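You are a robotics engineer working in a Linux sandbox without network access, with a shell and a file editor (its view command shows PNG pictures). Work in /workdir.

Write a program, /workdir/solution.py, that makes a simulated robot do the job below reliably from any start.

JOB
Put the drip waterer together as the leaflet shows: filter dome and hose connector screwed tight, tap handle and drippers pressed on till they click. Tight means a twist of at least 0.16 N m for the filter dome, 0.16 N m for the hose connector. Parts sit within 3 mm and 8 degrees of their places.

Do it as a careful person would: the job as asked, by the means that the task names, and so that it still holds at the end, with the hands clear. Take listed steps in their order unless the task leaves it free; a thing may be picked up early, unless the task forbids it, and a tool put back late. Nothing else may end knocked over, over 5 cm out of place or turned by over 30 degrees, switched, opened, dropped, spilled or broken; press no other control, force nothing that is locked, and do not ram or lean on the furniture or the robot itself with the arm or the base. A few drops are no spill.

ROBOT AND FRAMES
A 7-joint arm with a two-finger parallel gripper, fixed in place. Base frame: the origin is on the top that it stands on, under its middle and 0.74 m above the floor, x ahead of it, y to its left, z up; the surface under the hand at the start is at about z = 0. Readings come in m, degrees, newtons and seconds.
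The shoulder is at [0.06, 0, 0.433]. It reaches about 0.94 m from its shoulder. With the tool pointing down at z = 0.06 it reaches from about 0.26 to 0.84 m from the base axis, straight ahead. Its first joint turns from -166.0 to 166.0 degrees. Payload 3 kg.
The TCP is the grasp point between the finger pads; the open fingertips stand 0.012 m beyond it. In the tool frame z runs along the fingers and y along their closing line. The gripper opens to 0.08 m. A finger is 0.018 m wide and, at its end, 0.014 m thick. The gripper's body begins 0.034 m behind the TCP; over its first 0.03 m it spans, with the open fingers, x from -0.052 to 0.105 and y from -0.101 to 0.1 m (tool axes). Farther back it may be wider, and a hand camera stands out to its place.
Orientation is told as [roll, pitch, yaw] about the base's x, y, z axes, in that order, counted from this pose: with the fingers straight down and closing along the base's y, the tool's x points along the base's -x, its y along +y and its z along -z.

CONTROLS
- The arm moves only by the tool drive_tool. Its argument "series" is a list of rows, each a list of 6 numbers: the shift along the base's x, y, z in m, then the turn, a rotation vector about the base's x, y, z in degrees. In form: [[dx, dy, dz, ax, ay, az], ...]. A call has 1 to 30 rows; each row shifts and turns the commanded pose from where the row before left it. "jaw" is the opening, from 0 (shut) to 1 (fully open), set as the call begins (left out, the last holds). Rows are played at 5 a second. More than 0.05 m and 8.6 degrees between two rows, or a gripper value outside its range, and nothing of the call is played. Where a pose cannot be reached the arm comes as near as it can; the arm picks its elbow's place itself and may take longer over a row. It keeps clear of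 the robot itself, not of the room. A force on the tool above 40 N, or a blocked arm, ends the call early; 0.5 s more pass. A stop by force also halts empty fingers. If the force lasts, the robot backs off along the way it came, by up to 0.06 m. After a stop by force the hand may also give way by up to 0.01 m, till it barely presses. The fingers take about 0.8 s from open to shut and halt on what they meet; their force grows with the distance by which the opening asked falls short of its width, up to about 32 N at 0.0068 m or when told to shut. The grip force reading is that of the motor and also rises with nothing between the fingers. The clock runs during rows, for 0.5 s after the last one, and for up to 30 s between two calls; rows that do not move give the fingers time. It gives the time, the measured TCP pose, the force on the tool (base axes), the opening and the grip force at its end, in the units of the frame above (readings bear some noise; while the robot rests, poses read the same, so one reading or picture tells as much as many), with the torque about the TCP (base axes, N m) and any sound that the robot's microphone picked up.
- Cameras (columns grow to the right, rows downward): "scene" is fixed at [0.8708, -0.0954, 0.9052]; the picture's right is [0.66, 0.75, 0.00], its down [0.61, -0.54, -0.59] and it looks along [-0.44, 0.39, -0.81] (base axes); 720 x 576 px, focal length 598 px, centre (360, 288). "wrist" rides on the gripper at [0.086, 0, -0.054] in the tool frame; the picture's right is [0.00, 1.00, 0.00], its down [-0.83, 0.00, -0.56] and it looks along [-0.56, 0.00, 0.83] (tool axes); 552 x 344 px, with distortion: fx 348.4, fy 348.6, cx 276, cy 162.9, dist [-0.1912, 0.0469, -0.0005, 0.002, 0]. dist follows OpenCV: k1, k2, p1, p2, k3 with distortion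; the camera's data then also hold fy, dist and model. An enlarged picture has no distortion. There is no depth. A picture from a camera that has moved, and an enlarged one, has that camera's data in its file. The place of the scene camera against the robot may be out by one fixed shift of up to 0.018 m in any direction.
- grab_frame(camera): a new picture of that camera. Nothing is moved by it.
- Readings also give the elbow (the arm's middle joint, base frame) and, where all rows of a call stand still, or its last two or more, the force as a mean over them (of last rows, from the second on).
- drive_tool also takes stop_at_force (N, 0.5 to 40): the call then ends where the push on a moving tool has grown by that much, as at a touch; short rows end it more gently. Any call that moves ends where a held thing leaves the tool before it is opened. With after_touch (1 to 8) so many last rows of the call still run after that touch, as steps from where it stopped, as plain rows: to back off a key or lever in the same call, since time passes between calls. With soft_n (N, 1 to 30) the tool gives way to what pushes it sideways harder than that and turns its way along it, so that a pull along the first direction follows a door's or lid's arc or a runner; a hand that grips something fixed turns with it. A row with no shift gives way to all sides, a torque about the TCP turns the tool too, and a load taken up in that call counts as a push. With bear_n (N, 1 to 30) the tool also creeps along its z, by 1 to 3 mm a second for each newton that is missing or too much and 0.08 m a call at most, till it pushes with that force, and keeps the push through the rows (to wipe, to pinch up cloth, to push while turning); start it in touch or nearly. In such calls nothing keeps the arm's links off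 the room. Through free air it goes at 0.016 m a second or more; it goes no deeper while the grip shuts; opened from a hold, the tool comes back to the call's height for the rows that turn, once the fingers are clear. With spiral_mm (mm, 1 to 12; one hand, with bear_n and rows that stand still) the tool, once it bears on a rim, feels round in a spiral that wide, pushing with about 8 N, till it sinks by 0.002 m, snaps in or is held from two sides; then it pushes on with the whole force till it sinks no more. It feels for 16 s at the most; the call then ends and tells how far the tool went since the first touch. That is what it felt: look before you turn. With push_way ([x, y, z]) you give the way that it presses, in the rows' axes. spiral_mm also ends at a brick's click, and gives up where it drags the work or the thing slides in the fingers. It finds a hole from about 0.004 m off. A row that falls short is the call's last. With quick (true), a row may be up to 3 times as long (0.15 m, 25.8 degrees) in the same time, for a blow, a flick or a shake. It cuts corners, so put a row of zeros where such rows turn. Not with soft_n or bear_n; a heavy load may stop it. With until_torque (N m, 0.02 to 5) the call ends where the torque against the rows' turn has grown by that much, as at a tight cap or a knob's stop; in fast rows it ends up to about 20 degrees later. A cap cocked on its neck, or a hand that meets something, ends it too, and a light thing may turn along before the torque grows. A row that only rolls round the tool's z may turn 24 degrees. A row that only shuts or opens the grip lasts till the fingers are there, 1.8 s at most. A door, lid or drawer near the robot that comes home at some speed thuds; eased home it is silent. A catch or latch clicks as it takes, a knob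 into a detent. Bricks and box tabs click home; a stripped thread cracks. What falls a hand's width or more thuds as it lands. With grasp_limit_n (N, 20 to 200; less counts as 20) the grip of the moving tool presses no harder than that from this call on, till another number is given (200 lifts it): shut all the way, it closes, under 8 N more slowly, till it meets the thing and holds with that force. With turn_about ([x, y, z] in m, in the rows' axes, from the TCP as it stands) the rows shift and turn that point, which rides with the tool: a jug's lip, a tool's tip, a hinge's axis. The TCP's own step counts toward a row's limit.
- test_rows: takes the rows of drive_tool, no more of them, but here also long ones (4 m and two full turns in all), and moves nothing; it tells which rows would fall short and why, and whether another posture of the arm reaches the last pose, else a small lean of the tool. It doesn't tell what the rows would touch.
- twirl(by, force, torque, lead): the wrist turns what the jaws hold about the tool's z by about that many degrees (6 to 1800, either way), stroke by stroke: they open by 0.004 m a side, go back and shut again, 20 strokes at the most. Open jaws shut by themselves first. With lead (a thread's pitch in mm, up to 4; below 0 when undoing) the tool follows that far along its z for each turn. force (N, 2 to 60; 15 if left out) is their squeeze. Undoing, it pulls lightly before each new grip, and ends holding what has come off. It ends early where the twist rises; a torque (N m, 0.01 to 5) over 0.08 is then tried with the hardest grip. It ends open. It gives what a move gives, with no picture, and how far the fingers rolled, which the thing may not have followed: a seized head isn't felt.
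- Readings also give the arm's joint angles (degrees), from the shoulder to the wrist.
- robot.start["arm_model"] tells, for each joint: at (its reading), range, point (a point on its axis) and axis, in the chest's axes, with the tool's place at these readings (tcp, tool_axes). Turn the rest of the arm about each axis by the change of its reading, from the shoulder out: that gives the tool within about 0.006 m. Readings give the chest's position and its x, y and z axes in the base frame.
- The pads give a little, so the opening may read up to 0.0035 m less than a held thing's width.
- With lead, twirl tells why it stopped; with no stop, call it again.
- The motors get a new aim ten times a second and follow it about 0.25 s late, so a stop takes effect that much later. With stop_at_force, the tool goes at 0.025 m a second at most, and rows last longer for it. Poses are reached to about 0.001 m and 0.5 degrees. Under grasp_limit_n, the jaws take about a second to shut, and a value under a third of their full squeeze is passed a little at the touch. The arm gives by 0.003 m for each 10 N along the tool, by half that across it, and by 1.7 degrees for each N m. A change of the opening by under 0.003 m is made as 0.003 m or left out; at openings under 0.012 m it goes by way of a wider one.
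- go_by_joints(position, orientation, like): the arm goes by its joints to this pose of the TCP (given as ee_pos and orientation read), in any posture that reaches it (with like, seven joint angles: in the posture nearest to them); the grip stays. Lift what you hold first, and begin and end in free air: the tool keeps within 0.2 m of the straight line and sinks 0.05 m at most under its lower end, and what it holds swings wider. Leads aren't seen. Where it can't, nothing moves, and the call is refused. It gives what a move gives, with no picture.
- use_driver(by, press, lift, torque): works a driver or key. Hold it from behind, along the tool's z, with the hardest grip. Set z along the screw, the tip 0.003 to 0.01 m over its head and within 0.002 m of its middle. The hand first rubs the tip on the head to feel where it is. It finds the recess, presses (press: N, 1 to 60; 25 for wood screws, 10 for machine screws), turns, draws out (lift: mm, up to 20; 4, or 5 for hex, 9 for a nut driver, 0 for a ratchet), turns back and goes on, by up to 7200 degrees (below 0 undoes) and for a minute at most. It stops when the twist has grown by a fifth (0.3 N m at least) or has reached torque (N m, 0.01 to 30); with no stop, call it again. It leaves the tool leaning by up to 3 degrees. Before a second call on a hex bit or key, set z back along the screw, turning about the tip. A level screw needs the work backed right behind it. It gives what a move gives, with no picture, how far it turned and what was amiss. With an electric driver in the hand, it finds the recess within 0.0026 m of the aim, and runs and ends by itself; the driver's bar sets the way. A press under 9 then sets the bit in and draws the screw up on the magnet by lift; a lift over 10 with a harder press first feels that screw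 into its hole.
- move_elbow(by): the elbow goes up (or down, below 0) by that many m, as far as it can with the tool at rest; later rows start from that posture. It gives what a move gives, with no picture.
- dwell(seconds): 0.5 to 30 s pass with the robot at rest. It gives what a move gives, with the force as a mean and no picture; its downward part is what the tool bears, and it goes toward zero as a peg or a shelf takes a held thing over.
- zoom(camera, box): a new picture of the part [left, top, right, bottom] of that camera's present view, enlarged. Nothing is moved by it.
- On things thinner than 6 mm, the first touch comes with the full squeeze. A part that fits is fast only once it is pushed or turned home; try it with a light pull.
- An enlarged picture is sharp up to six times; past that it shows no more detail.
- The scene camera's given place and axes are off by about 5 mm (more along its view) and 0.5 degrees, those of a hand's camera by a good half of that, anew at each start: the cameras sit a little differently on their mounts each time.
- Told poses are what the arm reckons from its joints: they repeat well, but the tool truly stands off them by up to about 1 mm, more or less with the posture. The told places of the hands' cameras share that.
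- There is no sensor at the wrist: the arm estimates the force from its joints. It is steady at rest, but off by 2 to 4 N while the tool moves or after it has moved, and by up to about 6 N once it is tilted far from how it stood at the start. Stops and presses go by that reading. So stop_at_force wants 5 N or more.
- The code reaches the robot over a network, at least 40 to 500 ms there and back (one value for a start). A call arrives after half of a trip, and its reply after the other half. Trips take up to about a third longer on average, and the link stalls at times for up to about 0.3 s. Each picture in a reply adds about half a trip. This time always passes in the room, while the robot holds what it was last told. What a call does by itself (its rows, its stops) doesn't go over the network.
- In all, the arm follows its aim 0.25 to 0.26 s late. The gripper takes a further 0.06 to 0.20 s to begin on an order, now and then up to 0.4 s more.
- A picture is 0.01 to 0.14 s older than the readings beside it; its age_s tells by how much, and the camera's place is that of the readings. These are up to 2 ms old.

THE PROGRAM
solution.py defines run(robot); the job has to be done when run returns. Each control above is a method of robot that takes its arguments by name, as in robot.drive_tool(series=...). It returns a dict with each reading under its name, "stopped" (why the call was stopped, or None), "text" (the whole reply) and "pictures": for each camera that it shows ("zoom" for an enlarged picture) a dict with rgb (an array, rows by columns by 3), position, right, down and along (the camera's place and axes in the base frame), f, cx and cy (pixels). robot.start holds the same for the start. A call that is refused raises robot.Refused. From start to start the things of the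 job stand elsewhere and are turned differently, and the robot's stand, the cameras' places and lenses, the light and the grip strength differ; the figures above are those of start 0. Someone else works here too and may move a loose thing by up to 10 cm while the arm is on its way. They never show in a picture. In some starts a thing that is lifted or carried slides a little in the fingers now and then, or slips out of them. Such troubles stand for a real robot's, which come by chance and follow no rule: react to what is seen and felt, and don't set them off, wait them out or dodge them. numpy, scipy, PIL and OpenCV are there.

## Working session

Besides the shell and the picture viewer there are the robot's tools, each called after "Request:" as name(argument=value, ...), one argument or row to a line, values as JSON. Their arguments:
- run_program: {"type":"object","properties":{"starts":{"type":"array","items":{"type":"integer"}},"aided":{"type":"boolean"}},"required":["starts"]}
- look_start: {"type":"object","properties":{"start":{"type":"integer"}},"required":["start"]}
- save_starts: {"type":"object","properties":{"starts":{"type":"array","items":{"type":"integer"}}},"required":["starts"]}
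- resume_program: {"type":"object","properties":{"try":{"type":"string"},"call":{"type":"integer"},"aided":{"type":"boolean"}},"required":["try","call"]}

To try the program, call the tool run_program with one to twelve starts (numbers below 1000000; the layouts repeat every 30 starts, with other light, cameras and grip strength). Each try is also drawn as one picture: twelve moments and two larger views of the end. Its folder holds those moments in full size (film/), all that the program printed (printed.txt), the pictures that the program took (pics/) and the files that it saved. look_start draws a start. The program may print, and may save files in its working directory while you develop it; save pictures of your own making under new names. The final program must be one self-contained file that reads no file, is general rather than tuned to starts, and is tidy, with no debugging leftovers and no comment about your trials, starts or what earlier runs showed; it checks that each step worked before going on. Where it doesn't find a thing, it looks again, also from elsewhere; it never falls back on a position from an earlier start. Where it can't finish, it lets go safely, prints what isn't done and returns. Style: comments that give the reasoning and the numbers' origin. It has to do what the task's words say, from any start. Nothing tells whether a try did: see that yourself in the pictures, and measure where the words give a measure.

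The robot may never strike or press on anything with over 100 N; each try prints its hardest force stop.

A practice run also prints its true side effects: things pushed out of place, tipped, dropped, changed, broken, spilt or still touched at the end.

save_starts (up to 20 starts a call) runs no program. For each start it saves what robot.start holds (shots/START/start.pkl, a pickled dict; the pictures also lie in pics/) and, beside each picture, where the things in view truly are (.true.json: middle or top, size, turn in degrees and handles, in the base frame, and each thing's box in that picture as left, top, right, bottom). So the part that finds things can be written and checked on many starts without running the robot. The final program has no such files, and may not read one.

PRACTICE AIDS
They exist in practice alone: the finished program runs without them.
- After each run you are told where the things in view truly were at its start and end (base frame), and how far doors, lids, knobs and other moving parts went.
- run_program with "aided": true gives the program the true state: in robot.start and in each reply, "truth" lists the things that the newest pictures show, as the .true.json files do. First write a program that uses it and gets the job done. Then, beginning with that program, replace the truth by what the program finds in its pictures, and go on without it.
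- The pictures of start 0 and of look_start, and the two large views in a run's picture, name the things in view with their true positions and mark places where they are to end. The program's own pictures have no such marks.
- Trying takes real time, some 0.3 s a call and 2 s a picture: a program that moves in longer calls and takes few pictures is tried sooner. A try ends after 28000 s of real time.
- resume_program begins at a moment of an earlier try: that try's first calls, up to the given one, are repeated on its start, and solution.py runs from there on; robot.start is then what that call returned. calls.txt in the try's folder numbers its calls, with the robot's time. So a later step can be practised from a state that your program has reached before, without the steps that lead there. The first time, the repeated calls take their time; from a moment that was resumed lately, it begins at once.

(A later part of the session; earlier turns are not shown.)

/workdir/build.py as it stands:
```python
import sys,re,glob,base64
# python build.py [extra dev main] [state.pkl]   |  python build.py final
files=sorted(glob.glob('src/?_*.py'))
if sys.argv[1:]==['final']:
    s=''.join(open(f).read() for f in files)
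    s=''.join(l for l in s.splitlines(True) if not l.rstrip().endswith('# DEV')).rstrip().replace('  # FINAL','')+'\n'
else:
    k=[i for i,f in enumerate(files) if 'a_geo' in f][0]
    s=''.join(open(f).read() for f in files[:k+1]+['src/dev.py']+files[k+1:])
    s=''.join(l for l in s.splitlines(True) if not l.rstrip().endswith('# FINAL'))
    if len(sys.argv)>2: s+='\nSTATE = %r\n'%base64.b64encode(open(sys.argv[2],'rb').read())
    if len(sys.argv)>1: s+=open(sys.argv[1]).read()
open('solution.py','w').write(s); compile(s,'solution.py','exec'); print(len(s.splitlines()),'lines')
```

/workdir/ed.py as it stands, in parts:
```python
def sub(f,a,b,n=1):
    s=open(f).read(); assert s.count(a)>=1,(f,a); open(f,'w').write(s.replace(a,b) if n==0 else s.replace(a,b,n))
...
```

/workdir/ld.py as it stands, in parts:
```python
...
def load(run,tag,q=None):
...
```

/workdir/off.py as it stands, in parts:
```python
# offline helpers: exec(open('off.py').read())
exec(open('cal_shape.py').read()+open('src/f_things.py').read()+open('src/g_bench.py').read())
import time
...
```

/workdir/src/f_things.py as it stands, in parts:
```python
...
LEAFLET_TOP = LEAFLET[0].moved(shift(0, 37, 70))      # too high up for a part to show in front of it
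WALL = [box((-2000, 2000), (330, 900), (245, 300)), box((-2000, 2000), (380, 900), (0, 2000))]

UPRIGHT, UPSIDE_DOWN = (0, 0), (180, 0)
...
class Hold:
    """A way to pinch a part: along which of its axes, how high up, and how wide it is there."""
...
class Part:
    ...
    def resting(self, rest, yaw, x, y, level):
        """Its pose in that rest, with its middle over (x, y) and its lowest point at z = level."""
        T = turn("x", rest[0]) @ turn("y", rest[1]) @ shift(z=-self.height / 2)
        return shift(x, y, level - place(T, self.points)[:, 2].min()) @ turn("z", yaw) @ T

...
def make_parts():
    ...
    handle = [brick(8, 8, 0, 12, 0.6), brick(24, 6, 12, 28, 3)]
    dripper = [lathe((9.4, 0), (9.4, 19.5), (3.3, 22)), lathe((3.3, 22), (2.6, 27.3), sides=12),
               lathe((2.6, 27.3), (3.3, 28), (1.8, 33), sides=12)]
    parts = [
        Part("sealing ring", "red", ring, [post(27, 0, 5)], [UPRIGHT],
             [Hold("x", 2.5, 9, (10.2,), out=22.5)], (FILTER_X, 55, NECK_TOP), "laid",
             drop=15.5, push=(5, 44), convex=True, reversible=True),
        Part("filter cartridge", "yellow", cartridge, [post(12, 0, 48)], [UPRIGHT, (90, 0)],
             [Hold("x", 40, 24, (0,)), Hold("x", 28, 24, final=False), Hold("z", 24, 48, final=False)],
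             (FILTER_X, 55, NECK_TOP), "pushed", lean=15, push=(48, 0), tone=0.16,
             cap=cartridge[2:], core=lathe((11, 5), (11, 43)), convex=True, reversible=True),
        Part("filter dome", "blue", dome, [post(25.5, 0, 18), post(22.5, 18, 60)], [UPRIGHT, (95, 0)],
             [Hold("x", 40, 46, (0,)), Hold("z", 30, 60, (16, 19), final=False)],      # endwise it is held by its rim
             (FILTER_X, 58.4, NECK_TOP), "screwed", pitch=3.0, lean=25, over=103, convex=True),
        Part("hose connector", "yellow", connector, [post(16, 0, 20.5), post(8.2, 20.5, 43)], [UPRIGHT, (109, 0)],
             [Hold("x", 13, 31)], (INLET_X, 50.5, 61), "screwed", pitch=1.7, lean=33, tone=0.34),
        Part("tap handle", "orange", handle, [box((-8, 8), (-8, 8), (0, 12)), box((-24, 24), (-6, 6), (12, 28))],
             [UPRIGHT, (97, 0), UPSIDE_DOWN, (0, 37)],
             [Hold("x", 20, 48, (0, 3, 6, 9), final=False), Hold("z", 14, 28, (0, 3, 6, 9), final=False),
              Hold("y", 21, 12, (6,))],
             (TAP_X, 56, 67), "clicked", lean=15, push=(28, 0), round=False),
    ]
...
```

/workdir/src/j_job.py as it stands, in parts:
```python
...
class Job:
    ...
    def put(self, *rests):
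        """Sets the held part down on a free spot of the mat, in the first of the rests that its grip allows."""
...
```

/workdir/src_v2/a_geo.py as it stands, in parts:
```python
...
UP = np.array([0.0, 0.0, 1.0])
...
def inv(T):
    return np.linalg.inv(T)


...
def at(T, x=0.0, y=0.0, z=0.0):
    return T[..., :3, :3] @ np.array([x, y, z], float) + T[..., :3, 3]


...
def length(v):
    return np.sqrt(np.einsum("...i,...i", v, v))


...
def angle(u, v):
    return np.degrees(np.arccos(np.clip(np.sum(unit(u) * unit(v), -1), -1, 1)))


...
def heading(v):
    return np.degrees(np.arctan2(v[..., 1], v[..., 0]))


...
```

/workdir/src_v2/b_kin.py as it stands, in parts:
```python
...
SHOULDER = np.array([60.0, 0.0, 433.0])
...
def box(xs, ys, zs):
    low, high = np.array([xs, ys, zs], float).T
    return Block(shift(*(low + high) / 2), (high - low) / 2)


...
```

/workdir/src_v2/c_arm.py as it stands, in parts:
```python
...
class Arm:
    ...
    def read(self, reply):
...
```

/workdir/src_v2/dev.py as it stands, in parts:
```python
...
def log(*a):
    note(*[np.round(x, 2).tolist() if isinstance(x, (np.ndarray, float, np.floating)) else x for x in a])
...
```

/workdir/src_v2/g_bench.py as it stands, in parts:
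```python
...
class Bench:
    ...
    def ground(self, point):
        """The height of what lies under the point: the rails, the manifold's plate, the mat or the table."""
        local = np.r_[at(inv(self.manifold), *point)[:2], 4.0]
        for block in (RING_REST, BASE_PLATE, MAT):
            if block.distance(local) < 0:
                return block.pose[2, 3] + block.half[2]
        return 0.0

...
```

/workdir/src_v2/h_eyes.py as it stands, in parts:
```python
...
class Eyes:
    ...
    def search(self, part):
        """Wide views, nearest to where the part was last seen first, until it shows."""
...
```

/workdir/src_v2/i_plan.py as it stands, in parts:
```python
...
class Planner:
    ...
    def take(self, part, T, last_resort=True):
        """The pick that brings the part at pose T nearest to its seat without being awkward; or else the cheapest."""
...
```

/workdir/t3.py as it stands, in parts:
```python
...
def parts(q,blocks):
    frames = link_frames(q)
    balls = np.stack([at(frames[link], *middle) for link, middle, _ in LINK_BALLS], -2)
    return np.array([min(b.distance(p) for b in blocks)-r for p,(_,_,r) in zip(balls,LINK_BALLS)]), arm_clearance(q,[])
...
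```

View /workdir/runs/046_start141/film.png

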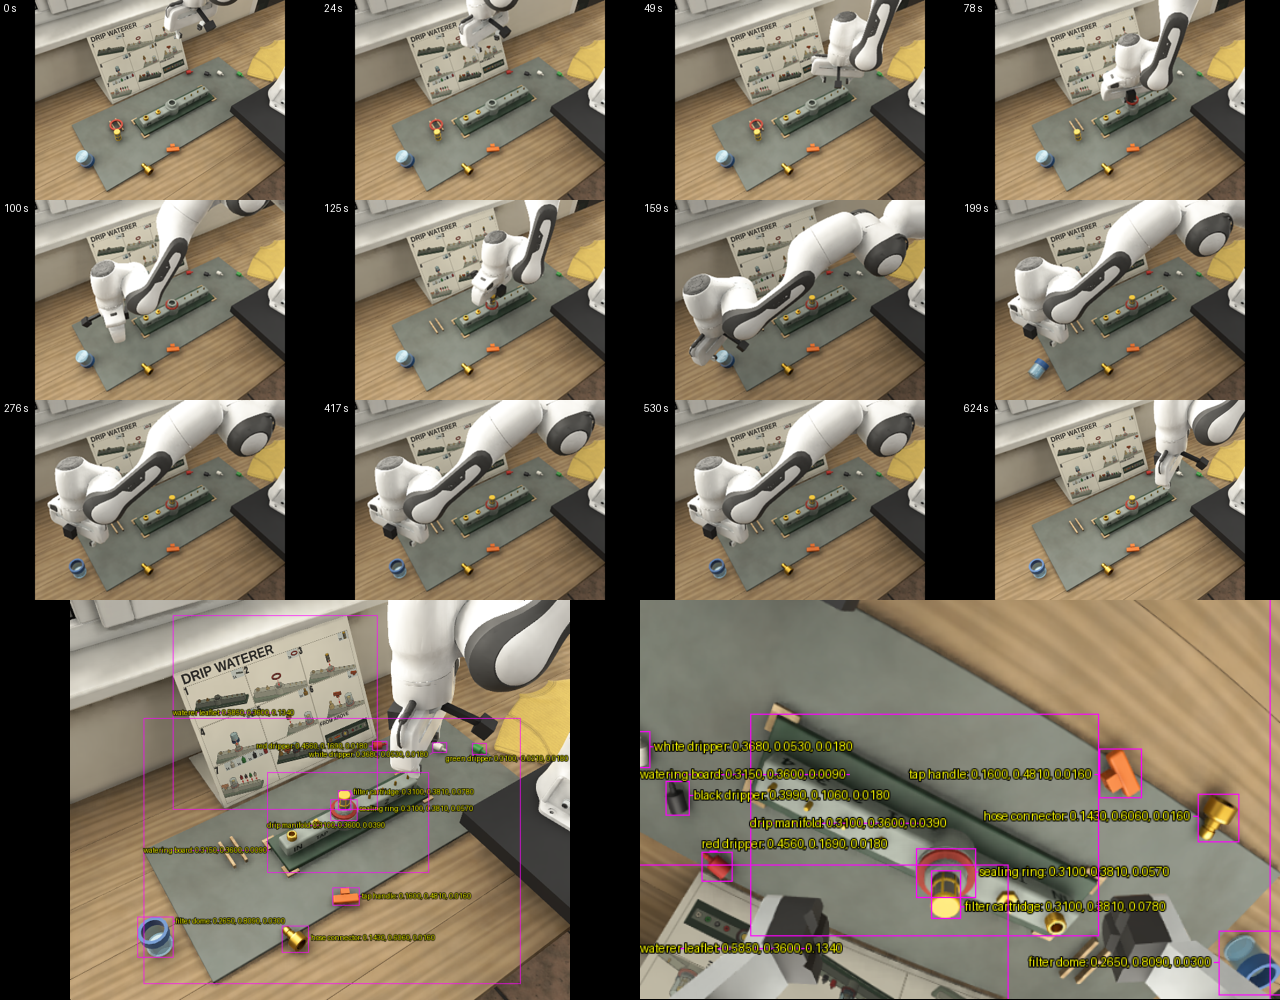

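```bash
cd /workdir && cat sl.py mc.py ld.py && cat src/h_eyes.py
```

```text
import sys,re,glob,numpy as np
# real slip-outs: time and way since the grip, where it was next located
for f in sorted(sum((glob.glob(f'runs/{p}*/log.txt') for p in sys.argv[1:]),[])):
    L=open(f).read().splitlines(); picks=0; out=[]
    for i,l in enumerate(L):
        if l.startswith('take '): name=' '.join(l.split()[1:3])
        if l.startswith('   . '):
            t=float(l.split()[1]); p=np.array(eval(re.search(r'(\[[^\]]*\]) \[[^\]]*\] F',l).group(1)))
            if "grasp_limit_n" in l and L[i-1].startswith('pick error'): t0,p0,picks,n=t,p,picks+1,0; tl,pl=t,p
            elif picks:
                n+=1
                if 'held thing left' in l:
                    nxt=next((m for m in L[i:] if m.startswith(('located','FAILED'))),'')
                    q=re.search(r'\[.*\]',nxt); d='' if not q else np.round(np.array(eval(q.group(0)))-p).tolist()
                    out.append(f'{name[:12]} {l.split()[2]} dt {tl-t0:.1f}-{t-t0:.1f} way {np.linalg.norm(pl-p0):.0f}-{np.linalg.norm(p-p0):.0f} z{p[2]:.0f} -> {d} {nxt.split("tilt")[-1][:5]}')
                tl,pl=t,p
    print(f.split('/')[1],picks,'picks'); [print('    ',o) for o in out]
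# fallen parts: can they be taken?  python mc.py from to
exec(open('ld.py').read())
def fallen(seed):
    rng=np.random.default_rng(seed); B,st=scene(seed%11); M=B.manifold
    k=rng.choice([1,1,2,3,3,4,4,5,6,7,8,5,6,7,8]); p=B.parts[k]
    for q in B.parts[:k]: q.mounted=True; q.pose=B.seat(q)
    high=[b for b in B.obstacles(but=p) if at(b.pose,z=b.half[2])[2]>1]+STAND
    def rest(T):
        P=place(T,p.skin); L=place(inv(M),P); g=np.where((np.abs(L[:,0])<400)&(L[:,1]>-160)&(L[:,1]<170),8.,0)
        c=at(inv(M),*p.middle(T)); on=abs(c[0])<400 and -160<c[1]<170
        return shift(z=(8. if on else 0)-place(T,p.points)[:,2].min())@T
    def room(T):
        P=place(T,p.points if len(p.points)<250 else p.points[::2]); P=P[P[:,2]>P[:,2].min()+1.5]
        return clearance(P,high)
    while True:
        a=p.middle(); b=at(B.seat(p)); c=a+rng.uniform()**2*(b-a)+np.r_[rng.normal(0,25,2),0]
        yaw=rng.uniform(0,360); T=rest(p.resting(p.rests[1],yaw,c[0],c[1],8.))
        if room(T)>1: break
    d=unit(np.cross(T[:3,2],UP))*rng.choice([-1,1]); far=rng.exponential(90 if k in(1,5,6,7,8) else 25); hit=False
    for s in range(int(far)):
        N=rest(shift(*d)@T)
        if room(N)<0.3:
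            hit=True
            for tries in range(rng.choice([0,60])):   # swings round to lie along it
                N=rest(shift(*d*.7)@p.nudged(T,np.r_[rng.normal(0,.5,2),0,0,0,rng.normal(0,5)]))
                if room(N)>0.3: T=N
            break
        T=N
    p.pose=T
    R=Fake(st); job=Job(R); job.arm.read(R.reply()); job.bench=job.eyes.bench=B; job.planner=Planner(job.arm,B)
    return job,p,hit
def test(seed):
    job,p,hit=fallen(seed); t=time.time(); m=job.planner.take(p,p.pose); M=job.bench.manifold
    return m is not None,f'{seed} {p.name} hit={hit} at {at(inv(M),*p.middle()).round()} hd {heading((inv(M)@p.pose)[:2,2]):.0f} r{length(p.middle()[:2]-SHOULDER[:2]):.0f} base {p.middle()[:2].round()} {time.time()-t:.0f}s',hit
if __name__=='__main__':
    from multiprocessing import Pool
    seeds=range(int(sys.argv[1]),int(sys.argv[2])) if len(sys.argv)==3 else [int(x) for x in sys.argv[1].split(',')]
    R=Pool().map(test,seeds,1)
    for ok,l,_ in R:
        if not ok: print(l)
    print(sum(r[0] for r in R),'of',len(R),'hits',sum(r[2] for r in R))
# offline: exec(open('ld.py').read()); job=load('025_start10','failed4')
import sys; _a=sys.argv; sys.argv=['x']
exec(open('sim.py').read().split("if __name__")[0]); sys.argv=_a
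np.set_printoptions(suppress=True,precision=1,linewidth=200)
def load(run,tag,q=None):
    st=pickle.load(open(f'runs/{run}/state_{tag}.pkl','rb'))
    R=Fake(pickle.load(open('shots/0/start.pkl','rb')))
    if q is not None: R.q=np.array(q,float)
    job=Job(R); job.arm.read(R.reply()); b=job.bench=job.eyes.bench=Bench(st['M']); job.planner=Planner(job.arm,b)
    job.eyes.correction,job.eyes.mat=st['corr'],st['mat']
    for p,v in zip(b.parts,st['parts']): p.pose,p.sure,p.mounted=v
    if st['held'] is not None: b.held=b.parts[st['held']]; job.hold=b.held.holds[st['hold']]; b.grip=st['grip']
    return job
def who(T,opening,blocks):
    r=[(round(float(hand_clearance(T,opening,[b])),1),at(b.pose).round().tolist(),b.half.tolist()) for b in blocks]; return sorted(r)[:2]
# ---------------------------------------------------------------------------
# Looking with the hand's camera.
# ---------------------------------------------------------------------------

# Spots on the manifold's frame to look at from high up: first the mat, then what lies round it.
SURVEY = [(0, -60), (-270, -60), (270, -60), (-270, 70), (270, 70), (0, 70)]
OUTSKIRTS = [(0, -260), (-280, -260), (280, -260), (-480, 0), (480, 0), (-380, 230), (380, 230)]
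# Distance, elevations and rolls of the camera for a close look: the best first, then for parts that are hard to get at.
CLOSE_VIEWS = [(190, [56, 70], [0]), (220, [35, 45, 60, 80], [0, 45, -45]), (300, [30, 45, 60, 80], [0, 90, -90, 180])]


class Eyes:
    def __init__(self, arm):
        self.arm = arm
        self.lens = Picture(arm.robot.start["pictures"]["wrist"])
        self.mount = inv(arm.pose) @ self.lens.told
        self.correction = np.eye(4)
        self.mat = None
        self.bench = None

    def snap(self, point=None, field=None):
        """A picture: the whole view, or the part of it that is `field` mm wide at the point."""
        size = np.array(self.lens.size[::-1])
        middle, half = size / 2, size / 2
        if point is not None:
            seen = at(inv(self.arm.pose @ self.mount), *point)
            half = half * np.clip(self.lens.f * field / max(seen[2], 1) / size[0], 1 / 6, 1)
            middle = np.clip(self.lens.lens(seen), half, size - half)
        raw = self.arm.robot.zoom(camera="wrist", box=[int(v) for v in np.r_[middle - half, middle + half]])
        picture = Picture(raw["pictures"]["zoom"], self.correction, self.mat, self.arm.opening, self.arm.pose)
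        if self.bench and self.bench.held:
            self.bench.held.pose = self.arm.pose @ inv(self.bench.grip)
        mat = self.bench.mat_colour(picture) if self.bench else None
        if mat is not None:
            self.mat = mat
            picture.balance(mat)
        return picture

    def glance(self):
        picture = self.snap()
        self.bench.notice(picture)
        return picture

    def face(self, point, distance, azimuths, elevations, rolls=(0,), unlike=None, margin=20.0):
        """Brings the camera to look at the point, from the handiest of these directions. False if none will do."""
        arm, blocks = self.arm, self.bench.obstacles()
        azimuth, elevation, roll = grid(azimuths, elevations, rolls)
        camera = (shift(*point) @ turn("z", azimuth) @ turn("y", -90 - elevation) @ turn("z", roll - 90)
                  @ shift(z=-distance))
        T = camera @ inv(self.mount)
        tilt = angle(T[:, :3, 2], -UP)
        ok = tilt < 62
        if unlike is not None:
            ok &= angle(camera[:, :3, 2], unlike) > 28
        tall = [block for block in blocks + STAND + TRUNK if block.distance(point) > 22]
        ok &= clearance(np.linspace(at(camera), point, 24).swapaxes(0, 1), tall) > 10
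        ok[ok] = hand_clearance(T[ok], 80, blocks + STAND + TRUNK) > margin
        options = []
        for k in np.flatnonzero(ok):
            for q, cost in itertools.islice(arm.choices(T[k], blocks, margin), 1):
                options.append((cost + tilt[k] / 40, k, q))
        for _, _, q in sorted(options)[:3]:
            try:
                arm.travel(q, blocks, margin)
            except NoWay:
                continue
            arm.grip(80)        # takes the fingers out of the view and lets the arm come to rest
            return True
        return False

    def overlook(self, x, y, margin=20.0):
        """A wide view down on that spot of the manifold's frame. False if the camera can't get there."""
        point, yaw = at(self.bench.manifold, x, y, MAT_TOP), heading(self.bench.manifold[:2, 0])
        return (self.face(point, 380, yaw + np.array([-120, -90, -60]), [90, 78, 66], [0, 180, 20, -20], margin=margin)
                or self.face(point, 380, np.arange(0, 360, 30), [75, 60, 45], [0, 180], margin=margin))

    def sweep(self):
        """Pictures in which the manifold may show: the first ones, then from a ring high round the shoulder."""
        arm = self.arm
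        yield Picture(arm.robot.start["pictures"]["scene"])
        yield self.snap()
        bearing = heading(arm.pose[:2, 3])
        for swing in (0, -45, -90, 45, 90):
            T = turn("z", bearing + swing) @ shift(380, 0, 430) @ turn("y", -35) @ FINGERS_DOWN
            q, _ = next(arm.choices(T, [TABLE]), (None, None))
            if q is not None and abs(wrap(bearing + swing)) < 110:
                arm.travel(q, [TABLE.moved(shift(z=min(280, arm.pose[2, 3] - 40)))])
                arm.wait()
                yield self.snap()
                yield Picture(arm.robot.grab_frame(camera="scene")["pictures"]["scene"])

    def survey(self):
        """Finds the manifold and the parts, and learns how the camera really sits on the hand."""
        for picture in self.sweep():
            rough = find_manifold(picture)
            if rough is not None:
                self.bench = Bench(rough)
                # The scene camera may misplace things by 35 mm, so the first way keeps that much farther off.
                better = find_manifold(self.snap()) if self.overlook(*SURVEY[0], margin=50.0) else None
                if better is not None:
                    self.bench.manifold = better
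                    break
        else:
            raise Trouble("the manifold was not found")
        self.glance()
        for spot in SURVEY[1:] + OUTSKIRTS:
            if (spot in SURVEY or not all(part.sure for part in self.bench.parts)) and self.overlook(*spot):
                self.glance()
        for _ in range(3):
            if self.calibrate():
                return
        raise Trouble("the manifold could not be measured")

    def fittings(self, picture, view):
        """Sights of the manifold's bare brass fittings and of the filter's bore."""
        hidden = self.bench.fingers(picture)
        for part in self.bench.parts:
            if part.sure:
                hidden |= grown(picture.paint([part.points], inv(picture.pose) @ part.pose), picture.f / 100)
        return [Sight(picture, BRASS, "yellow", view, hidden), Sight(picture, BORE, "dark", view, hidden)]

    def calibrate(self):
        """Fits the camera's seat on the hand and the manifold's pose together, to views from all round."""
        manifold, pictures = self.bench.manifold, []
        for x, azimuth in ((-105, -90), (-105, -160), (-10, -120), (-10, -20), (95, -30), (95, -150)):
            point, azimuth = at(manifold, x, 0, 55), heading(manifold[:2, 0]) + azimuth
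            if any(self.face(point, 170, azimuth + np.array([-wide, 0, wide]), [56, 70]) for wide in (20, 45)):
                self.glance()
                pictures.append(self.snap(point, 170))
        sights = []
        for k, picture in enumerate(pictures):
            sights += self.fittings(picture, lambda x, k=k, told=picture.told: inv(told @ step(x[:6]))
                                    @ shift(*x[10 + 3 * k:13 + 3 * k]) @ manifold @ shift(*x[6:9]) @ turn("z", x[9]))
        if len(pictures) < 4:
            return False
        # Spreads: the camera's seat as the robot's description tells, the manifold as found, the arm's 1 mm.
        spread = [3, 3, 3, 0.35, 0.35, 0.35, 6, 6, 0.4, 2] + [0.4] * (3 * len(pictures))
        x, _ = fit(sights, spread, 12)
        x, _ = fit(sights, spread, 4, x)
        log("calibration", x[:6], x[6:10], np.abs(x[10:]).max(), np.array([s.support for s in sights]))  # DEV
        self.correction = step(x[:6])
        self.bench.manifold = manifold @ shift(*x[6:9]) @ turn("z", x[9])
        return np.median([sight.support for sight in sights[::2]]) > 0.55

    def search(self, part):
        """Wide views, nearest to where the part was last seen first, until it shows."""
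        last = np.zeros(3) if part.pose is None else at(inv(self.bench.manifold), *part.middle())
        spots = sorted(SURVEY + OUTSKIRTS, key=lambda spot: length(spot - last[:2]))
        for spot in [last[:2]] + spots:
            if self.overlook(*spot):
                self.glance()
                if part.sure:
                    return
        part.shams = []
        raise Lost(f"the {part.name} is nowhere to be seen")

    def locate(self, part):
        """Measures the loose part's pose from two sides, and returns the pictures."""
        for _ in range(4):
            if not part.sure:
                self.search(part)
            pictures = []
            for _ in range(6):
                point, unlike = part.middle(), pictures[0].pose[:3, 2] if pictures else None
                if not any(self.face(point, distance, np.arange(0, 360, 30), elevations, rolls, unlike)
                           for distance, elevations, rolls in CLOSE_VIEWS):
                    break
                self.glance()
                moved = length(part.middle() - point) > 25
                pictures = [] if moved else pictures + [self.snap(part.middle(), 150)]
                if not part.sure or len(pictures) == 2:
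                    break
            T = self.bench.measure(pictures, part) if pictures and part.sure else None
            if T is not None:
                part.pose, part.sure, part.shams = T, 1.0, []
                log("located", part.name, part.middle(), "tilt", part.tilt(), "heading", heading(T[:3, 2]))  # DEV
                return pictures
            keep("unmeasured", pictures[-1]) if pictures else 0  # DEV
            part.sure = 0.0
            part.shams.append(part.middle())
        raise Trouble(f"the {part.name} could not be measured")

    def in_hand(self, over_seat):
        """The grip as a picture shows it, or None. Over the seat, the same view corrects the manifold's place."""
        arm, bench, part, grip = self.arm, self.bench, self.bench.held, self.bench.grip
        arm.wait()
        picture = self.snap(part.middle(arm.pose @ inv(grip)), 135)
        back = inv(picture.pose) @ arm.pose
        # Between flat pads a part can slide along them and swing about the closing line, and little else.
        spread = np.array([1.5, 0.6, 3, 1, 3, 1] if not part.holds[0].out else [1.5, 1, 2, 4, 4, 4])
        sag = np.r_[-arm.pose[2, :3] * [1, 0, 1], 0, 0, 0]
        best = (0.4, None)
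        for swung, slid in itertools.product((0, -7, 7, -15, 15), (0, 5, 10)):
            held = step(slid * sag) @ turn("y", swung) @ inv(grip)
            sight = Sight(picture, part.outline, part.colour, lambda x: back @ step(x) @ held,
                          bench.fingers(picture), part.core)
            # Faint edges can feign a swing, so one counts only if it makes the outline fit much better.
            x = None
            for turning, reach in ((0.03, 3.5), (1, 1.5)):
                x, _ = fit([sight], spread * np.repeat([1, turning], 3), reach, x)
                support = sight.support * min(1.0, sight.count / 25)
                if support > best[0] + (0.12 if swung or turning == 1 else 0.05):
                    best = (support, step(x) @ held)
                    show(f"held {part.name}", [sight], x)  # DEV
            if best[0] > (0.75 if slid or swung else 0.55):
                break
        keep("lost", picture) if best[0] < 0.6 else 0  # DEV
        if best[1] is not None:
            log("in hand", part.name, best[0], difference(inv(grip), best[1]))  # DEV
            part.pose = arm.pose @ best[1]
        if over_seat:
            manifold, picture = bench.manifold, self.snap(at(part.pose), 135)
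            sights = self.fittings(picture, lambda x: inv(picture.pose) @ manifold @ shift(*x))
            x, _ = fit(sights, [1, 1, 0.2], 3)
            show("seat", sights, x)  # DEV
            log("seat", x, sights[0].support, sights[0].count)  # DEV
            if sights[0].support > 0.5:
                bench.manifold = manifold @ shift(x[0], x[1])
        return None if best[1] is None else inv(best[1])

    def inspect(self, part):
        """The part's shift and turn from its seat, in the manifold's axes; None if it isn't on it."""
        bench, seat = self.bench, self.bench.seat(part)
        self.arm.wait()
        around = heading(seat[:2, 0]) + np.array([-20, 0, 20])
        for azimuth in (None, -60, -120):       # first from where the hand is
            if azimuth is not None and not self.face(part.middle(seat), 190, around + azimuth, [50, 65]):
                continue
            picture = self.snap(part.middle(seat), 135)
            view = inv(picture.pose)
            hidden = bench.fingers(picture)
            if part.joint == "laid":
                hidden |= picture.paint([lathe((19, 55), (19, 70))], view @ bench.manifold @ shift(FILTER_X))
            outline = part.cap or part.outline        # the cartridge's foot is out of sight in the bore
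            for other in bench.parts:
                if other.mounted and other.seat[0] != part.seat[0]:
                    hidden |= picture.paint(other.pieces, view @ other.pose)
            for height in (0, 5, 10):
                sight = Sight(picture, outline, part.colour, lambda x: view @ seat @ step(x), hidden)
                x, _ = fit([sight], [0.7, 0.7, 6, 2, 2, 4], 3.5, np.r_[0.0, 0, height, 0, 0, 0])
                show(f"seated {part.name}", [sight], x)  # DEV
                log("seated?", part.name, x, sight.support, sight.count)  # DEV
                if sight.support > 0.55 and sight.count > 25:
                    return x
        return None
```

```bash
cd /workdir && nproc && cat > t27.py <<'EOF'
import sys,re,glob,pickle,numpy as np
# where real slip-outs ended, in the manifold's frame
for f in sorted(glob.glob('runs/02[6]_*/log.txt')+glob.glob('runs/03[0-57]_*/log.txt')+glob.glob('runs/04[6-9]_*/log.txt')+glob.glob('runs/0[5-9]*/log.txt')):
    st=sorted(glob.glob(f[:-7]+'state_*.pkl'))
    if not st: continue
    Mi=np.linalg.inv(pickle.load(open(st[0],'rb'))['M']); mf=lambda p:(Mi@np.r_[p,1])[:3].round().astype(int).tolist()
    L=open(f).read().splitlines(); p=None
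    for i,l in enumerate(L):
        if l.startswith('take '): name=l.split()[2]
        if l.startswith('   . '): p=np.array(eval(re.search(r'(\[[^\]]*\]) \[[^\]]*\] F',l).group(1)))
        if l.startswith('TROUBLE') and ('held thing left' in l or 'slipped out' in l):
            j=next((j for j in range(i,len(L)) if L[j].startswith(('located','STATE done'))),None)
            if j is None or L[j].startswith('STATE'): print(f[5:-8],name,mf(p),'-> seat/none'); continue
            q=np.array(eval(re.search(r'\[.*?\]',L[j]).group(0)))
            print(f[5:-8],name,mf(p),'->',mf(q),'d%.0f'%np.linalg.norm((q-p)[:2]),'tilt',L[j].split('tilt')[1].split()[0])
EOF
python t27.py
```

```text
2
026_start30 cartridge [-189, 101, 89] -> [-159, 83, 20] d35 tilt 89.91
026_start33 connector [-165, 35, 88] -> [-139, 86, 21] d57 tilt 109.46
026_start33 connector [-220, 98, 70] -> [-217, 100, 29] d4 tilt 0.21
026_start33 dripper [293, -34, 63] -> [332, -47, 18] d41 tilt 86.87
026_start33 dripper [276, -102, 50] -> [297, -89, 18] d25 tilt 86.59
026_start34 dripper [136, -112, 59] -> [151, -145, 19] d36 tilt 85.19
026_start41 dripper [242, 133, 61] -> [224, 195, 10] d65 tilt 88.47
030_start13 connector [-59, -191, 48] -> [-79, -218, 13] d33 tilt 108.9
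030_start13 connector [36, -145, 86] -> [16, -218, 14] d76 tilt 107.44
030_start15 cartridge [-301, 19, 111] -> [-310, -18, 20] d38 tilt 90.38
033_start128 handle [81, -109, 87] -> [18, -74, 22] d72 tilt 179.82
033_start128 dripper [369, -60, 43] -> [369, -57, 18] d2 tilt 86.57
033_start42 dome [-266, -78, 88] -> [-279, -65, 38] d19 tilt 0.1
033_start42 dripper [322, 114, 73] -> [304, 88, 18] d32 tilt 87.35
033_start99 connector [68, -93, 58] -> [79, -99, 29] d12 tilt 0.12
033_start99 dripper [232, 53, 71] -> [244, -2, 18] d56 tilt 89.69
034_start164 dripper [143, -91, 57] -> [145, -93, 18] d3 tilt 87.43
035_start153 cartridge [-103, 110, 89] -> [-144, 98, 20] d42 tilt 89.37
035_start153 dripper [242, 69, 48] -> [225, 37, 19] d36 tilt 86.87
037_start20 cartridge [-204, 107, 87] -> [-207, 109, 32] d3 tilt 0.11
037_start20 dome [-246, 27, 89] -> [-252, 23, 42] d7 tilt 15.87
037_start22 cartridge [-151, 56, 88] -> [-172, 97, 20] d46 tilt 90.59
037_start22 cartridge [-253, 90, 88] -> [-248, 373, 13] d284 tilt 89.98
046_start141 dome [-396, -30, 73] -> [-451, -42, 25] d57 tilt 94.48
```

```bash
cd /workdir && cat src/b_kin.py | sed -n 95,187p; cat src/g_bench.py | sed -n 1,80p; cat m5.py; cat cn.py; cat src/dev.py
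```

```text
    def moved(self, T, grown=0.0):
        return Block(T @ self.pose, self.half + grown, self.round)

    def distance(self, points):
        """From the surface; below zero inside."""
        p = np.abs(self.back[:3, :3] @ points.reshape(-1, 3).T + self.back[:3, 3:])
        if self.round:
            p = np.array([np.sqrt(p[0] ** 2 + p[1] ** 2), p[2]])
        d = p - self.half[-len(p):, None]
        return (np.sqrt((np.maximum(d, 0) ** 2).sum(0)) + np.minimum(d.max(0), 0)).reshape(points.shape[:-1])

    def skin(self, spacing):
        """Points all over the surface."""
        counts = np.ceil(2 * self.half / spacing).astype(int) + 1
        p = np.stack(grid(*[np.linspace(-1, 1, n) for n in counts]), -1)
        p = p[np.abs(p).max(1) > 0.999]
        if self.round:
            p[:, :2] = unit(p[:, :2]) * np.abs(p[:, :2]).max(1, keepdims=True)
        return place(self.pose, p * self.half)


def box(xs, ys, zs):
    low, high = np.array([xs, ys, zs], float).T
    return Block(shift(*(low + high) / 2), (high - low) / 2)


def post(radius, z0, z1, x=0.0, y=0.0):
    return Block(shift(x, y, (z0 + z1) / 2), np.array([radius, radius, (z1 - z0) / 2]), True)


# The hand in its own axes: the robot's description, refined from a side view of the hand.
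CAMERA_HOUSING = Block(shift(93.5, 0, -67.5) @ turn("y", -34.1), np.array([13.0, 17.0, 13.0]))
PALM = [
    box((-20, 20), (-102, 102), (-60, -34)),
    box((-29, 29), (-102, 102), (-107, -60)),
    box((-45, 45), (-102, 102), (-155, -107)),
    box((-52, -29), (-19, 19), (-84, -47)),
    Block(shift(57, 0, -86) @ turn("y", -23.0), np.array([32.0, 6.0, 6.0])),
    CAMERA_HOUSING,
]
PALM_POINTS = np.vstack([b.skin(s) for b, s in zip(PALM, (14, 22, 35, 14, 16, 13))])
# One finger with its pad at y = 0; the corners of its tip are cut off by 3 mm.
FINGER = [box((-6, 6), (0, 14), (9, 12)), box((-9, 9), (0, 14.5), (-8, 9)),
          box((-10, 10), (0, 21), (-20, -8)), box((-11, 11), (0, 27), (-34, -20))]
FINGER_POINTS = np.vstack([b.skin(s) for b, s in zip(FINGER, (7, 9, 12, 14))])
# Balls round the links: the link's number in link_frames, the middle there, the radius.
LINK_BALLS = [(1, (0, 0, 0), 95), (1, (-82, 0, 120), 70), (1, (-82, 0, 220), 70), (2, (0, 0, -90), 85),
              (2, (0, 45, 0), 70), (2, (0, -45, 0), 70), (3, (-88, 0, -15), 65), (3, (-88, 0, 55), 50)]
# The robot's stand as the scene camera shows it: foot, plate and the pole on the plate; then the trunk.
STAND = [post(100, 0, 60), box((-220, 140), (-140, 220), (55, 103)), post(50, 100, 1500, -185, 165)]
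TRUNK = [post(78, 100, 300, 60), box((-95, 60), (-95, 95), (100, 200)), post(115, 300, 500, 60)]


def finger_points(opening):
    one = FINGER_POINTS + [0, opening / 2, 0]
    return np.vstack([one, one * [1, -1, 1]])


def clearance(points, blocks, radii=0.0, far=55.0):
    """For each set of points (..., n, 3), its least distance from the blocks, up to `far`."""
    shape = points.shape[:-2]
    points = points.reshape((-1,) + points.shape[-2:])
    middle = points.mean(1)
    reach = (length(points - middle[:, None]) + radii).max(1)
    least = np.full(len(points), far)
    # Most blocks are too far off to matter, which the ball round each of them shows cheaply.
    apart = length(middle[:, None] - np.reshape([block.pose[:3, 3] for block in blocks], (-1, 3))) - reach[:, None]
    for block, gap in zip(blocks, apart.min(0, initial=np.inf)):
        if gap - block.span < far:
            near = block.distance(middle) - reach < least
            if near.any():
                least[near] = np.minimum(least[near], (block.distance(points[near]) - radii).min(-1))
    return least.reshape(shape)


def hand_clearance(T, opening, blocks):
    """The palm counts as 2 mm thicker, as its shape is known less well than the fingers'."""
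    return np.minimum(clearance(place(T, finger_points(opening)), blocks),
                      clearance(place(T, PALM_POINTS), blocks) - 2)


def arm_clearance(q, blocks):
    """The links' distance from the blocks and the trunk, and the hand's from the forearm and the upper arm."""
    frames = link_frames(q)
    balls = np.stack([at(frames[link], *middle) for link, middle, _ in LINK_BALLS], -2)
    radii = np.array([radius for _, _, radius in LINK_BALLS], float)
    corners = place(frames[-1], [(100, 0, -70), (0, 90, -60), (0, -90, -60), (0, 90, -140), (0, -90, -140)])
    own = np.concatenate([balls[..., :4, :], place(frames[0], [(0, 0, 150), (0, 0, 250)])], -2)
    folded = length(corners[..., None, :] - own[..., None, :, :]).min((-1, -2)) - 90
    trunk = clearance(balls[..., 2:, :], TRUNK, radii[2:]) + 15        # both shapes are drawn generously
    return np.minimum(clearance(balls, blocks, radii), np.minimum(folded, trunk))


# ---------------------------------------------------------------------------
# What is known of the bench, and finding the parts in a picture of it.
# ---------------------------------------------------------------------------

class Bench:
    def __init__(self, manifold):
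        self.manifold = manifold
        self.parts = make_parts()
        self.held = self.grip = None      # the part in the hand, and the tool's pose in that part's frame

    def ground(self, point):
        """The height of what lies under the point: the rails, the manifold's plate, the mat or the table."""
        local = np.r_[at(inv(self.manifold), *point)[:2], 4.0]
        for block in (RING_REST, BASE_PLATE, MAT):
            if block.distance(local) < 0:
                return block.pose[2, 3] + block.half[2]
        return 0.0

    def levels(self, picture, pixel):
        """The heights of what a part seen at this pixel may rest on: the ground, or else the manifold's top."""
        point = picture.on_level(pixel, MAT_TOP + 12)
        x, y, _ = at(inv(self.manifold), *point)
        if abs(x) < 600 and -450 < y < 380:
            yield self.ground(point)
            for block, top in ((BODY[0], BODY_TOP), (BODY[2], NECK_TOP)):
                if block.distance(at(inv(self.manifold), *picture.on_level(pixel, top + 12)[:2], 4)) < 3:
                    yield top

    def obstacles(self, but=None, margin=0.0):
        """Everything but the part `but` and what the hand holds; loose parts count as `margin` bigger."""
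        fixed = [TABLE, MAT, BASE_PLATE] + CORNER_STOPS + BODY + FITTINGS + RING_RAILS + LEAFLET + WALL
        blocks = [block.moved(self.manifold) for block in fixed]
        for part in self.parts:
            if part not in (but, self.held) and part.sure:
                blocks += [block.moved(part.pose, 0.0 if part.mounted else margin) for block in part.blocks]
        return blocks

    def loose(self, but=None):
        return [block.moved(part.pose) for part in self.parts for block in part.blocks
                if part.sure and not part.mounted and part not in (but, self.held)]

    def seat(self, part):
        return self.manifold @ shift(part.seat[0], 0, part.seat[1])

    def from_seat(self, part):
        """How far the part was from its seat when last seen, as seen from above."""
        return np.inf if part.pose is None else length((part.middle() - at(self.seat(part)))[:2])

    def on_seat(self, part):
        off = inv(self.seat(part)) @ min(part.alike(part.pose), key=part.tilt)
        square = part.round or abs(wrap(heading(off[:2, 0]), 180)) < 10
        aside, tilt = (6, 40) if part.joint == "laid" else (3, 8)        # the ring may hang aslant round the neck
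        return length(off[:2, 3]) < aside and off[2, 3] < part.rim + 2 and part.tilt(off) < tilt and square

    def fingers(self, picture):
        """Where the fingers cover the picture."""
        pieces = [(piece + [0, picture.opening / 2, 0]) * [1, side, 1] for piece in corners(FINGER) for side in (1, -1)]
        return grown(picture.paint(pieces, inv(picture.pose) @ picture.tool), picture.f / 90)

    def clutter(self, picture, part=None, T=None):
        """Where the picture shows things that could be taken for the part, or that hide it at the pose T."""
        # Shadows, lettering and gleams can pass for black or white on anything.
        plain = part is None or part.colour in ("black", "white")
        brassy = plain or part.colour in ("yellow", "orange")
        things = [([block], corners([block]), self.manifold, plain) for block in BODY + LEAFLET[:1]]
        things += [([block], corners([block]), self.manifold, brassy) for block in FITTINGS]
        things += [(other.blocks, other.patch, other.pose, plain or other.colour == part.colour or other is self.held)
                   for other in self.parts if other is not part and (other.mounted or other is self.held)]
        rays = None if T is None else np.linspace(at(picture.pose), place(T, part.skin[::3]), 40)[:-2]
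        view = inv(picture.pose)
        mask = picture.paint(corners([LEAFLET_TOP]), view @ self.manifold) | picture.paint(corners(STAND + TRUNK), view)
        for blocks, pieces, pose, alike in things:
            if alike or (T is not None and clearance(place(inv(pose), rays), blocks).min() < 0):
                mask |= picture.paint(pieces, view @ pose)
        return grown(mask, picture.f / 120) | self.fingers(picture)

    def mat_colour(self, picture):
        """The mat's colour in the picture, or None where little of it shows."""
        u, v = grid(np.arange(4, picture.size[1], 8), np.arange(4, picture.size[0], 8))
        x, y = place(inv(self.manifold), picture.on_level(np.c_[u, v], MAT_TOP)).T[:2]

def run(robot):
    job = load_state(robot)
    part = next(p for p in job.bench.parts if not p.mounted)
    job.fit(part)
    save_state(job, 'end')
    job.leave()
import sys,re
# cn.py RUN TAG -> call number at that saved state
run,tag=sys.argv[1:3]
t=[float(l.split()[-1]) for l in open(f'runs/{run}/log.txt') if l.startswith(f'STATE {tag} ')][-1]
L=open(f'runs/{run}/calls.txt').read().splitlines()
print(t); print('\n'.join(l[:100] for l in L if re.search(r'\b%s\b'%re.escape('%.1f'%t),l)))
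import time as _time, pickle as _pickle
VERBOSE = True
QUIET = False
_LOG = []
def note(*a):
    if not _LOG: _LOG.append(open('log.txt', 'w'))
    print(*a, file=_LOG[0], flush=True)
def log(*a):
    note(*[np.round(x, 2).tolist() if isinstance(x, (np.ndarray, float, np.floating)) else x for x in a])
def trace(control, arguments, r):
    if not VERBOSE: return
    a = {k: v for k, v in arguments.items() if k not in ('series', 'position', 'orientation', 'like')}
    extra = [l for l in r['text'].split('\n') if not l.startswith(('clock', 'ee_pos', 'orientation', 'force:', 'mean force', 'wrist_torque', 'grip_width', 'finger_force', 'joint', 'elbow', 'chest', 'stop'))]
    s = ''
    if 'series' in arguments: s = (np.sum(arguments['series'], 0) * [1000, 1000, 1000, 1, 1, 1]).round(1).tolist()
    if 'like' in arguments: s = 'dq %.1f' % np.abs(np.array(arguments['like']) - r['joint angles']).max()
    note('   .', r['clock'], control[:5], s, a or '', (np.array(r['ee_pos']) * 1000).round(1).tolist(), r['orientation'], 'F', r['force'], 'T', r['wrist_torque'], 'w', round(r['grip_width'] * 1000, 1), r['finger_force'], (r['stopped'] or '')[:110], extra or '')
SHOW = [0]
def show(tag, sights, x, up=1):
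    if SHOW is None: return
    pics = []
    for s in sights:
        if not any(s.picture is p for p in pics): pics.append(s.picture)
    p = pics[-1]
    im = np.ascontiguousarray(np.clip(p.raw, 0, 255).astype(np.uint8)[:, :, ::-1])
    for s in sights:
        if s.picture is p:
            for u in p.lens(place(s.view(x), s.outline(x)[0])): cv2.circle(im, tuple(int(k) for k in np.rint(u)), 0, (255, 0, 255), -1)
    SHOW[0] += 1
    cv2.putText(im, f'{SHOW[0]} {tag} ' + ' '.join(f'{s.support:.2f}/{s.count}' for s in sights if s.picture is p), (3, 14), 0, .45, (0, 255, 255), 1)
    cv2.imwrite(f'dbg_{SHOW[0]:03d}_{tag.replace(" ", "_")}.jpg', im)
def save_state(job, tag):
    b = job.bench
    _pickle.dump(dict(M=b.manifold, corr=job.eyes.correction, mat=job.eyes.mat, mount=job.eyes.mount, lens=(job.eyes.lens.size, job.eyes.lens.f, job.eyes.lens.centre), parts=[(p.pose, p.sure, p.mounted) for p in b.parts],
                      held=None if b.held is None else b.parts.index(b.held), grip=b.grip, hold=None if b.held is None else b.held.holds.index(job.hold)), open(f'state_{tag}.pkl', 'wb'))
    note('STATE', tag, 'clock', job.arm.reply['clock'])
def load_state(robot):
    import base64
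    st = _pickle.loads(base64.b64decode(STATE))
    job = Job.__new__(Job); job.hold = job.home = None; job.arm = Arm(robot); e = job.eyes = Eyes.__new__(Eyes)
    e.arm, e.mount, e.correction, e.mat = job.arm, st['mount'], st['corr'], st['mat']
    e.lens = Picture.__new__(Picture); e.lens.size, e.lens.f, e.lens.centre = st['lens']
    b = job.bench = e.bench = Bench(st['M']); job.planner = Planner(job.arm, b)
    for p, v in zip(b.parts, st['parts']): p.pose, p.sure, p.mounted = v
    if st['held'] is not None:
        b.held = b.parts[st['held']]; job.hold = b.held.holds[st['hold']]; job.carry(st['grip'])
    return job
def keep(tag, picture):
    SHOW[0] += 1
    im = np.ascontiguousarray(np.clip(picture.raw, 0, 255).astype(np.uint8)[:, :, ::-1]); cv2.putText(im, f'{SHOW[0]} {tag}', (3, 14), 0, .45, (0, 255, 255), 1)
    cv2.imwrite(f'dbg_{SHOW[0]:03d}_{tag.replace(" ", "_")}.jpg', im)
    p = {k: getattr(picture, k) for k in ('told', 'pose', 'f', 'centre', 'opening', 'tool')}; p['raw'] = np.uint8(np.clip(picture.raw + .5, 0, 255)); p['mat'] = (picture.raw / picture.rgb)[np.isfinite(picture.raw / picture.rgb).all(-1)][0]
    _pickle.dump(p, open(f'dbg_{SHOW[0]:03d}.pkl', 'wb'))
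```

```bash
cd /workdir && cat > /tmp/e2.py <<'EOF'
exec(open('ed.py').read())
f='src/f_things.py'
sub(f,'''             [Hold("x", 40, 24, (0,)), Hold("x", 28, 24, final=False), Hold("z", 24, 48, final=False)],
''','''             [Hold("x", 40, 24, (0,)), Hold("x", 28, 24, final=False),
              Hold("z", 24, 48, (0, 3, 6, 9, 12), final=False)],        # its ends are flat, so the fingertips will do
''')
sub(f,'''             [Hold("x", 40, 46, (0,)), Hold("z", 30, 60, (16, 19), final=False)],      # endwise it is held by its rim
''','''             [Hold("x", 40, 46, (0,)), Hold("x", 12, 50.6, (0,), final=False),
              Hold("z", 30, 60, (16, 19), final=False)],        # endwise it is held by its rim
''')
sub(f,'box((-2000, 2000), (380, 900), (0, 2000))','box((-2000, 2000), (383, 900), (0, 2000))')
EOF
python /tmp/e2.py; python build.py; cat > t28.py <<'EOF'
exec(open('ld.py').read())
def desc(job,p,m):
    if not m: return '-'
    k=p.holds.index(m.hold); g=inv(m.grip)
    return f'{m.hold.axis}{k} c{m.cost:.1f} t{angle(m.tool[:3,2],-UP):.0f} back{length(at(m.grip)-[0,0,m.hold.height]):.0f} {"U" if m.rest==UPRIGHT else m.rest}'
if __name__=='__main__':
  job=load('037_start22','done1',[20,21,0,150,0,10,-10]); B=job.bench; M=B.manifold
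  for k,y in ((1,372.7),(2,360),(3,371),(5,375)):
    p=B.parts[k]; o=[]; keep_=p.pose
    for x in (-450,-330,-250,250,330):
      c=at(M,x,y,0); p.pose=p.resting(p.rests[1],heading(M[:2,0])+90,c[0],c[1],0.)
      t=time.time(); m=job.planner.take(p,p.pose); o.append(f'{x}:'+desc(job,p,m)+f' r{length(c[:2]-SHOULDER[:2]):.0f} {time.time()-t:.0f}s|')
    print(p.name,*o); p.pose=keep_
  job=load('046_start141','done2',[60,21,0,150,0,10,-10]); B=job.bench; M=B.manifold; p=B.parts[2]
  for c in ((265.3,810),(300,700),(200,560),(450,700),(180,400)):
    p.pose=p.resting(UPSIDE_DOWN,0,*c,B.ground(np.r_[c,0]))
    m=job.planner.take(p,p.pose); s=desc(job,p,m)
    if m:
        B.held=p; mm=job.planner.put(p,m.grip,m.hold,m.rest); B.held=None; s+=f' put {mm and (at(mm.tool).round(), round(mm.cost,1), angle(mm.tool[:3,2],-UP).round())}'
    print(c,s)
EOF
OMP_NUM_THREADS=1 python t28.py
```

```text
2105 lines
filter cartridge -450:z2 c4.5 t36 back12 (90, 0) r689 3s| -330:z2 c6.1 t32 back16 (90, 0) r655 18s| -250:- r643 36s| 250:- r782 37s| 330:z2 c10.2 t56 back15 (90, 0) r830 37s|
filter dome -450:z2 c2.3 t32 back16 (95, 0) r677 1s| -330:z2 c5.2 t32 back16 (95, 0) r642 1s| -250:- r631 16s| 250:- r772 16s| 330:z2 c4.0 t52 back19 (95, 0) r821 2s|
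hose connector -450:- r687 13s| -330:- r653 14s| -250:- r642 15s| 250:- r781 15s| 330:- r829 15s|
red dripper -450:- r691 10s| -330:- r657 11s| -250:- r646 12s| 250:- r784 11s| 330:- r832 11s|
(265.3, 810) x1 c1.7 t40 back0 (95, 0) put (array([246., 637.,  40.]), np.float64(4.9), np.float64(36.0))
(300, 700) x1 c1.5 t32 back0 (95, 0) put (array([245., 637.,  45.]), np.float64(4.6), np.float64(35.0))
(200, 560) x1 c1.3 t40 back0 (95, 0) put (array([199., 436.,  40.]), np.float64(5.9), np.float64(36.0))
(450, 700) x1 c1.5 t40 back0 (95, 0) put (array([213., 637.,  40.]), np.float64(6.3), np.float64(36.0))
(180, 400) x1 c1.2 t40 back0 (95, 0) put (array([199., 436.,  40.]), np.float64(5.6), np.float64(36.0))
```

```bash
cd /workdir; grep -n " 215.7\| 218.4" runs/046_start141/calls.txt | cut -c1-120; python build.py m5.py runs/046_start141/state_done2.pkl; python cn.py 046_start200 done1
```

```text
181:181 215.7 s drive_tool
182:182 218.4 s go_by_joints
2114 lines
113.2
83 113.2 s dwell
```

Request:
resume_program(
  try="runs/046_start141",
  call=181,
)

```text
start 141: the program ran to its end; ended at 527 s after 213 calls; force stops 0; side effects: none; picture: runs/047_start141/film.png
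truly, at the start (base frame, m): sealing ring middle [0.37, 0.61, 0.021], turned -90.0 degrees; filter cartridge middle [0.315, 0.63, 0.032], turned 162.0 degrees; filter dome middle [0.288, 0.775, 0.035], turned -180.0 degrees; hose connector middle [0.143, 0.606, 0.016], turned 11.0 degrees; tap handle middle [0.16, 0.481, 0.016], turned -118.0 degrees; red dripper middle [0.46, 0.167, 0.018], turned -151.0 degrees; black dripper middle [0.4, 0.103, 0.018], turned 169.0 degrees; green dripper middle [0.31, -0.025, 0.018], turned 156.0 degrees; white dripper middle [0.368, 0.05, 0.018], turned 157.0 degrees; drip manifold middle [0.31, 0.36, 0.039], turned -90.0 degrees; waterer leaflet middle [0.585, 0.36, 0.134], turned -90.0 degrees; watering board middle [0.315, 0.36, 0.009], turned -90.0 degrees
truly, at the end (base frame, m): sealing ring middle [0.311, 0.381, 0.056], turned -13.0 degrees; filter dome middle [0.31, 0.381, 0.088], turned 157.0 degrees; hose connector middle [0.142, 0.612, 0.016], turned 102.0 degrees; tap handle middle [0.16, 0.481, 0.016], turned -117.0 degrees; red dripper middle [0.456, 0.169, 0.018], turned 151.0 degrees; black dripper middle [0.399, 0.107, 0.018], turned 111.0 degrees; green dripper middle [0.311, -0.021, 0.018], turned 91.0 degrees; white dripper middle [0.368, 0.054, 0.018], turned 94.0 degrees; drip manifold middle [0.31, 0.361, 0.039], turned -90.0 degrees; watering board middle [0.315, 0.361, 0.009], turned -90.0 degrees; waterer leaflet middle [0.585, 0.36, 0.134], turned -90.0 degrees
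```

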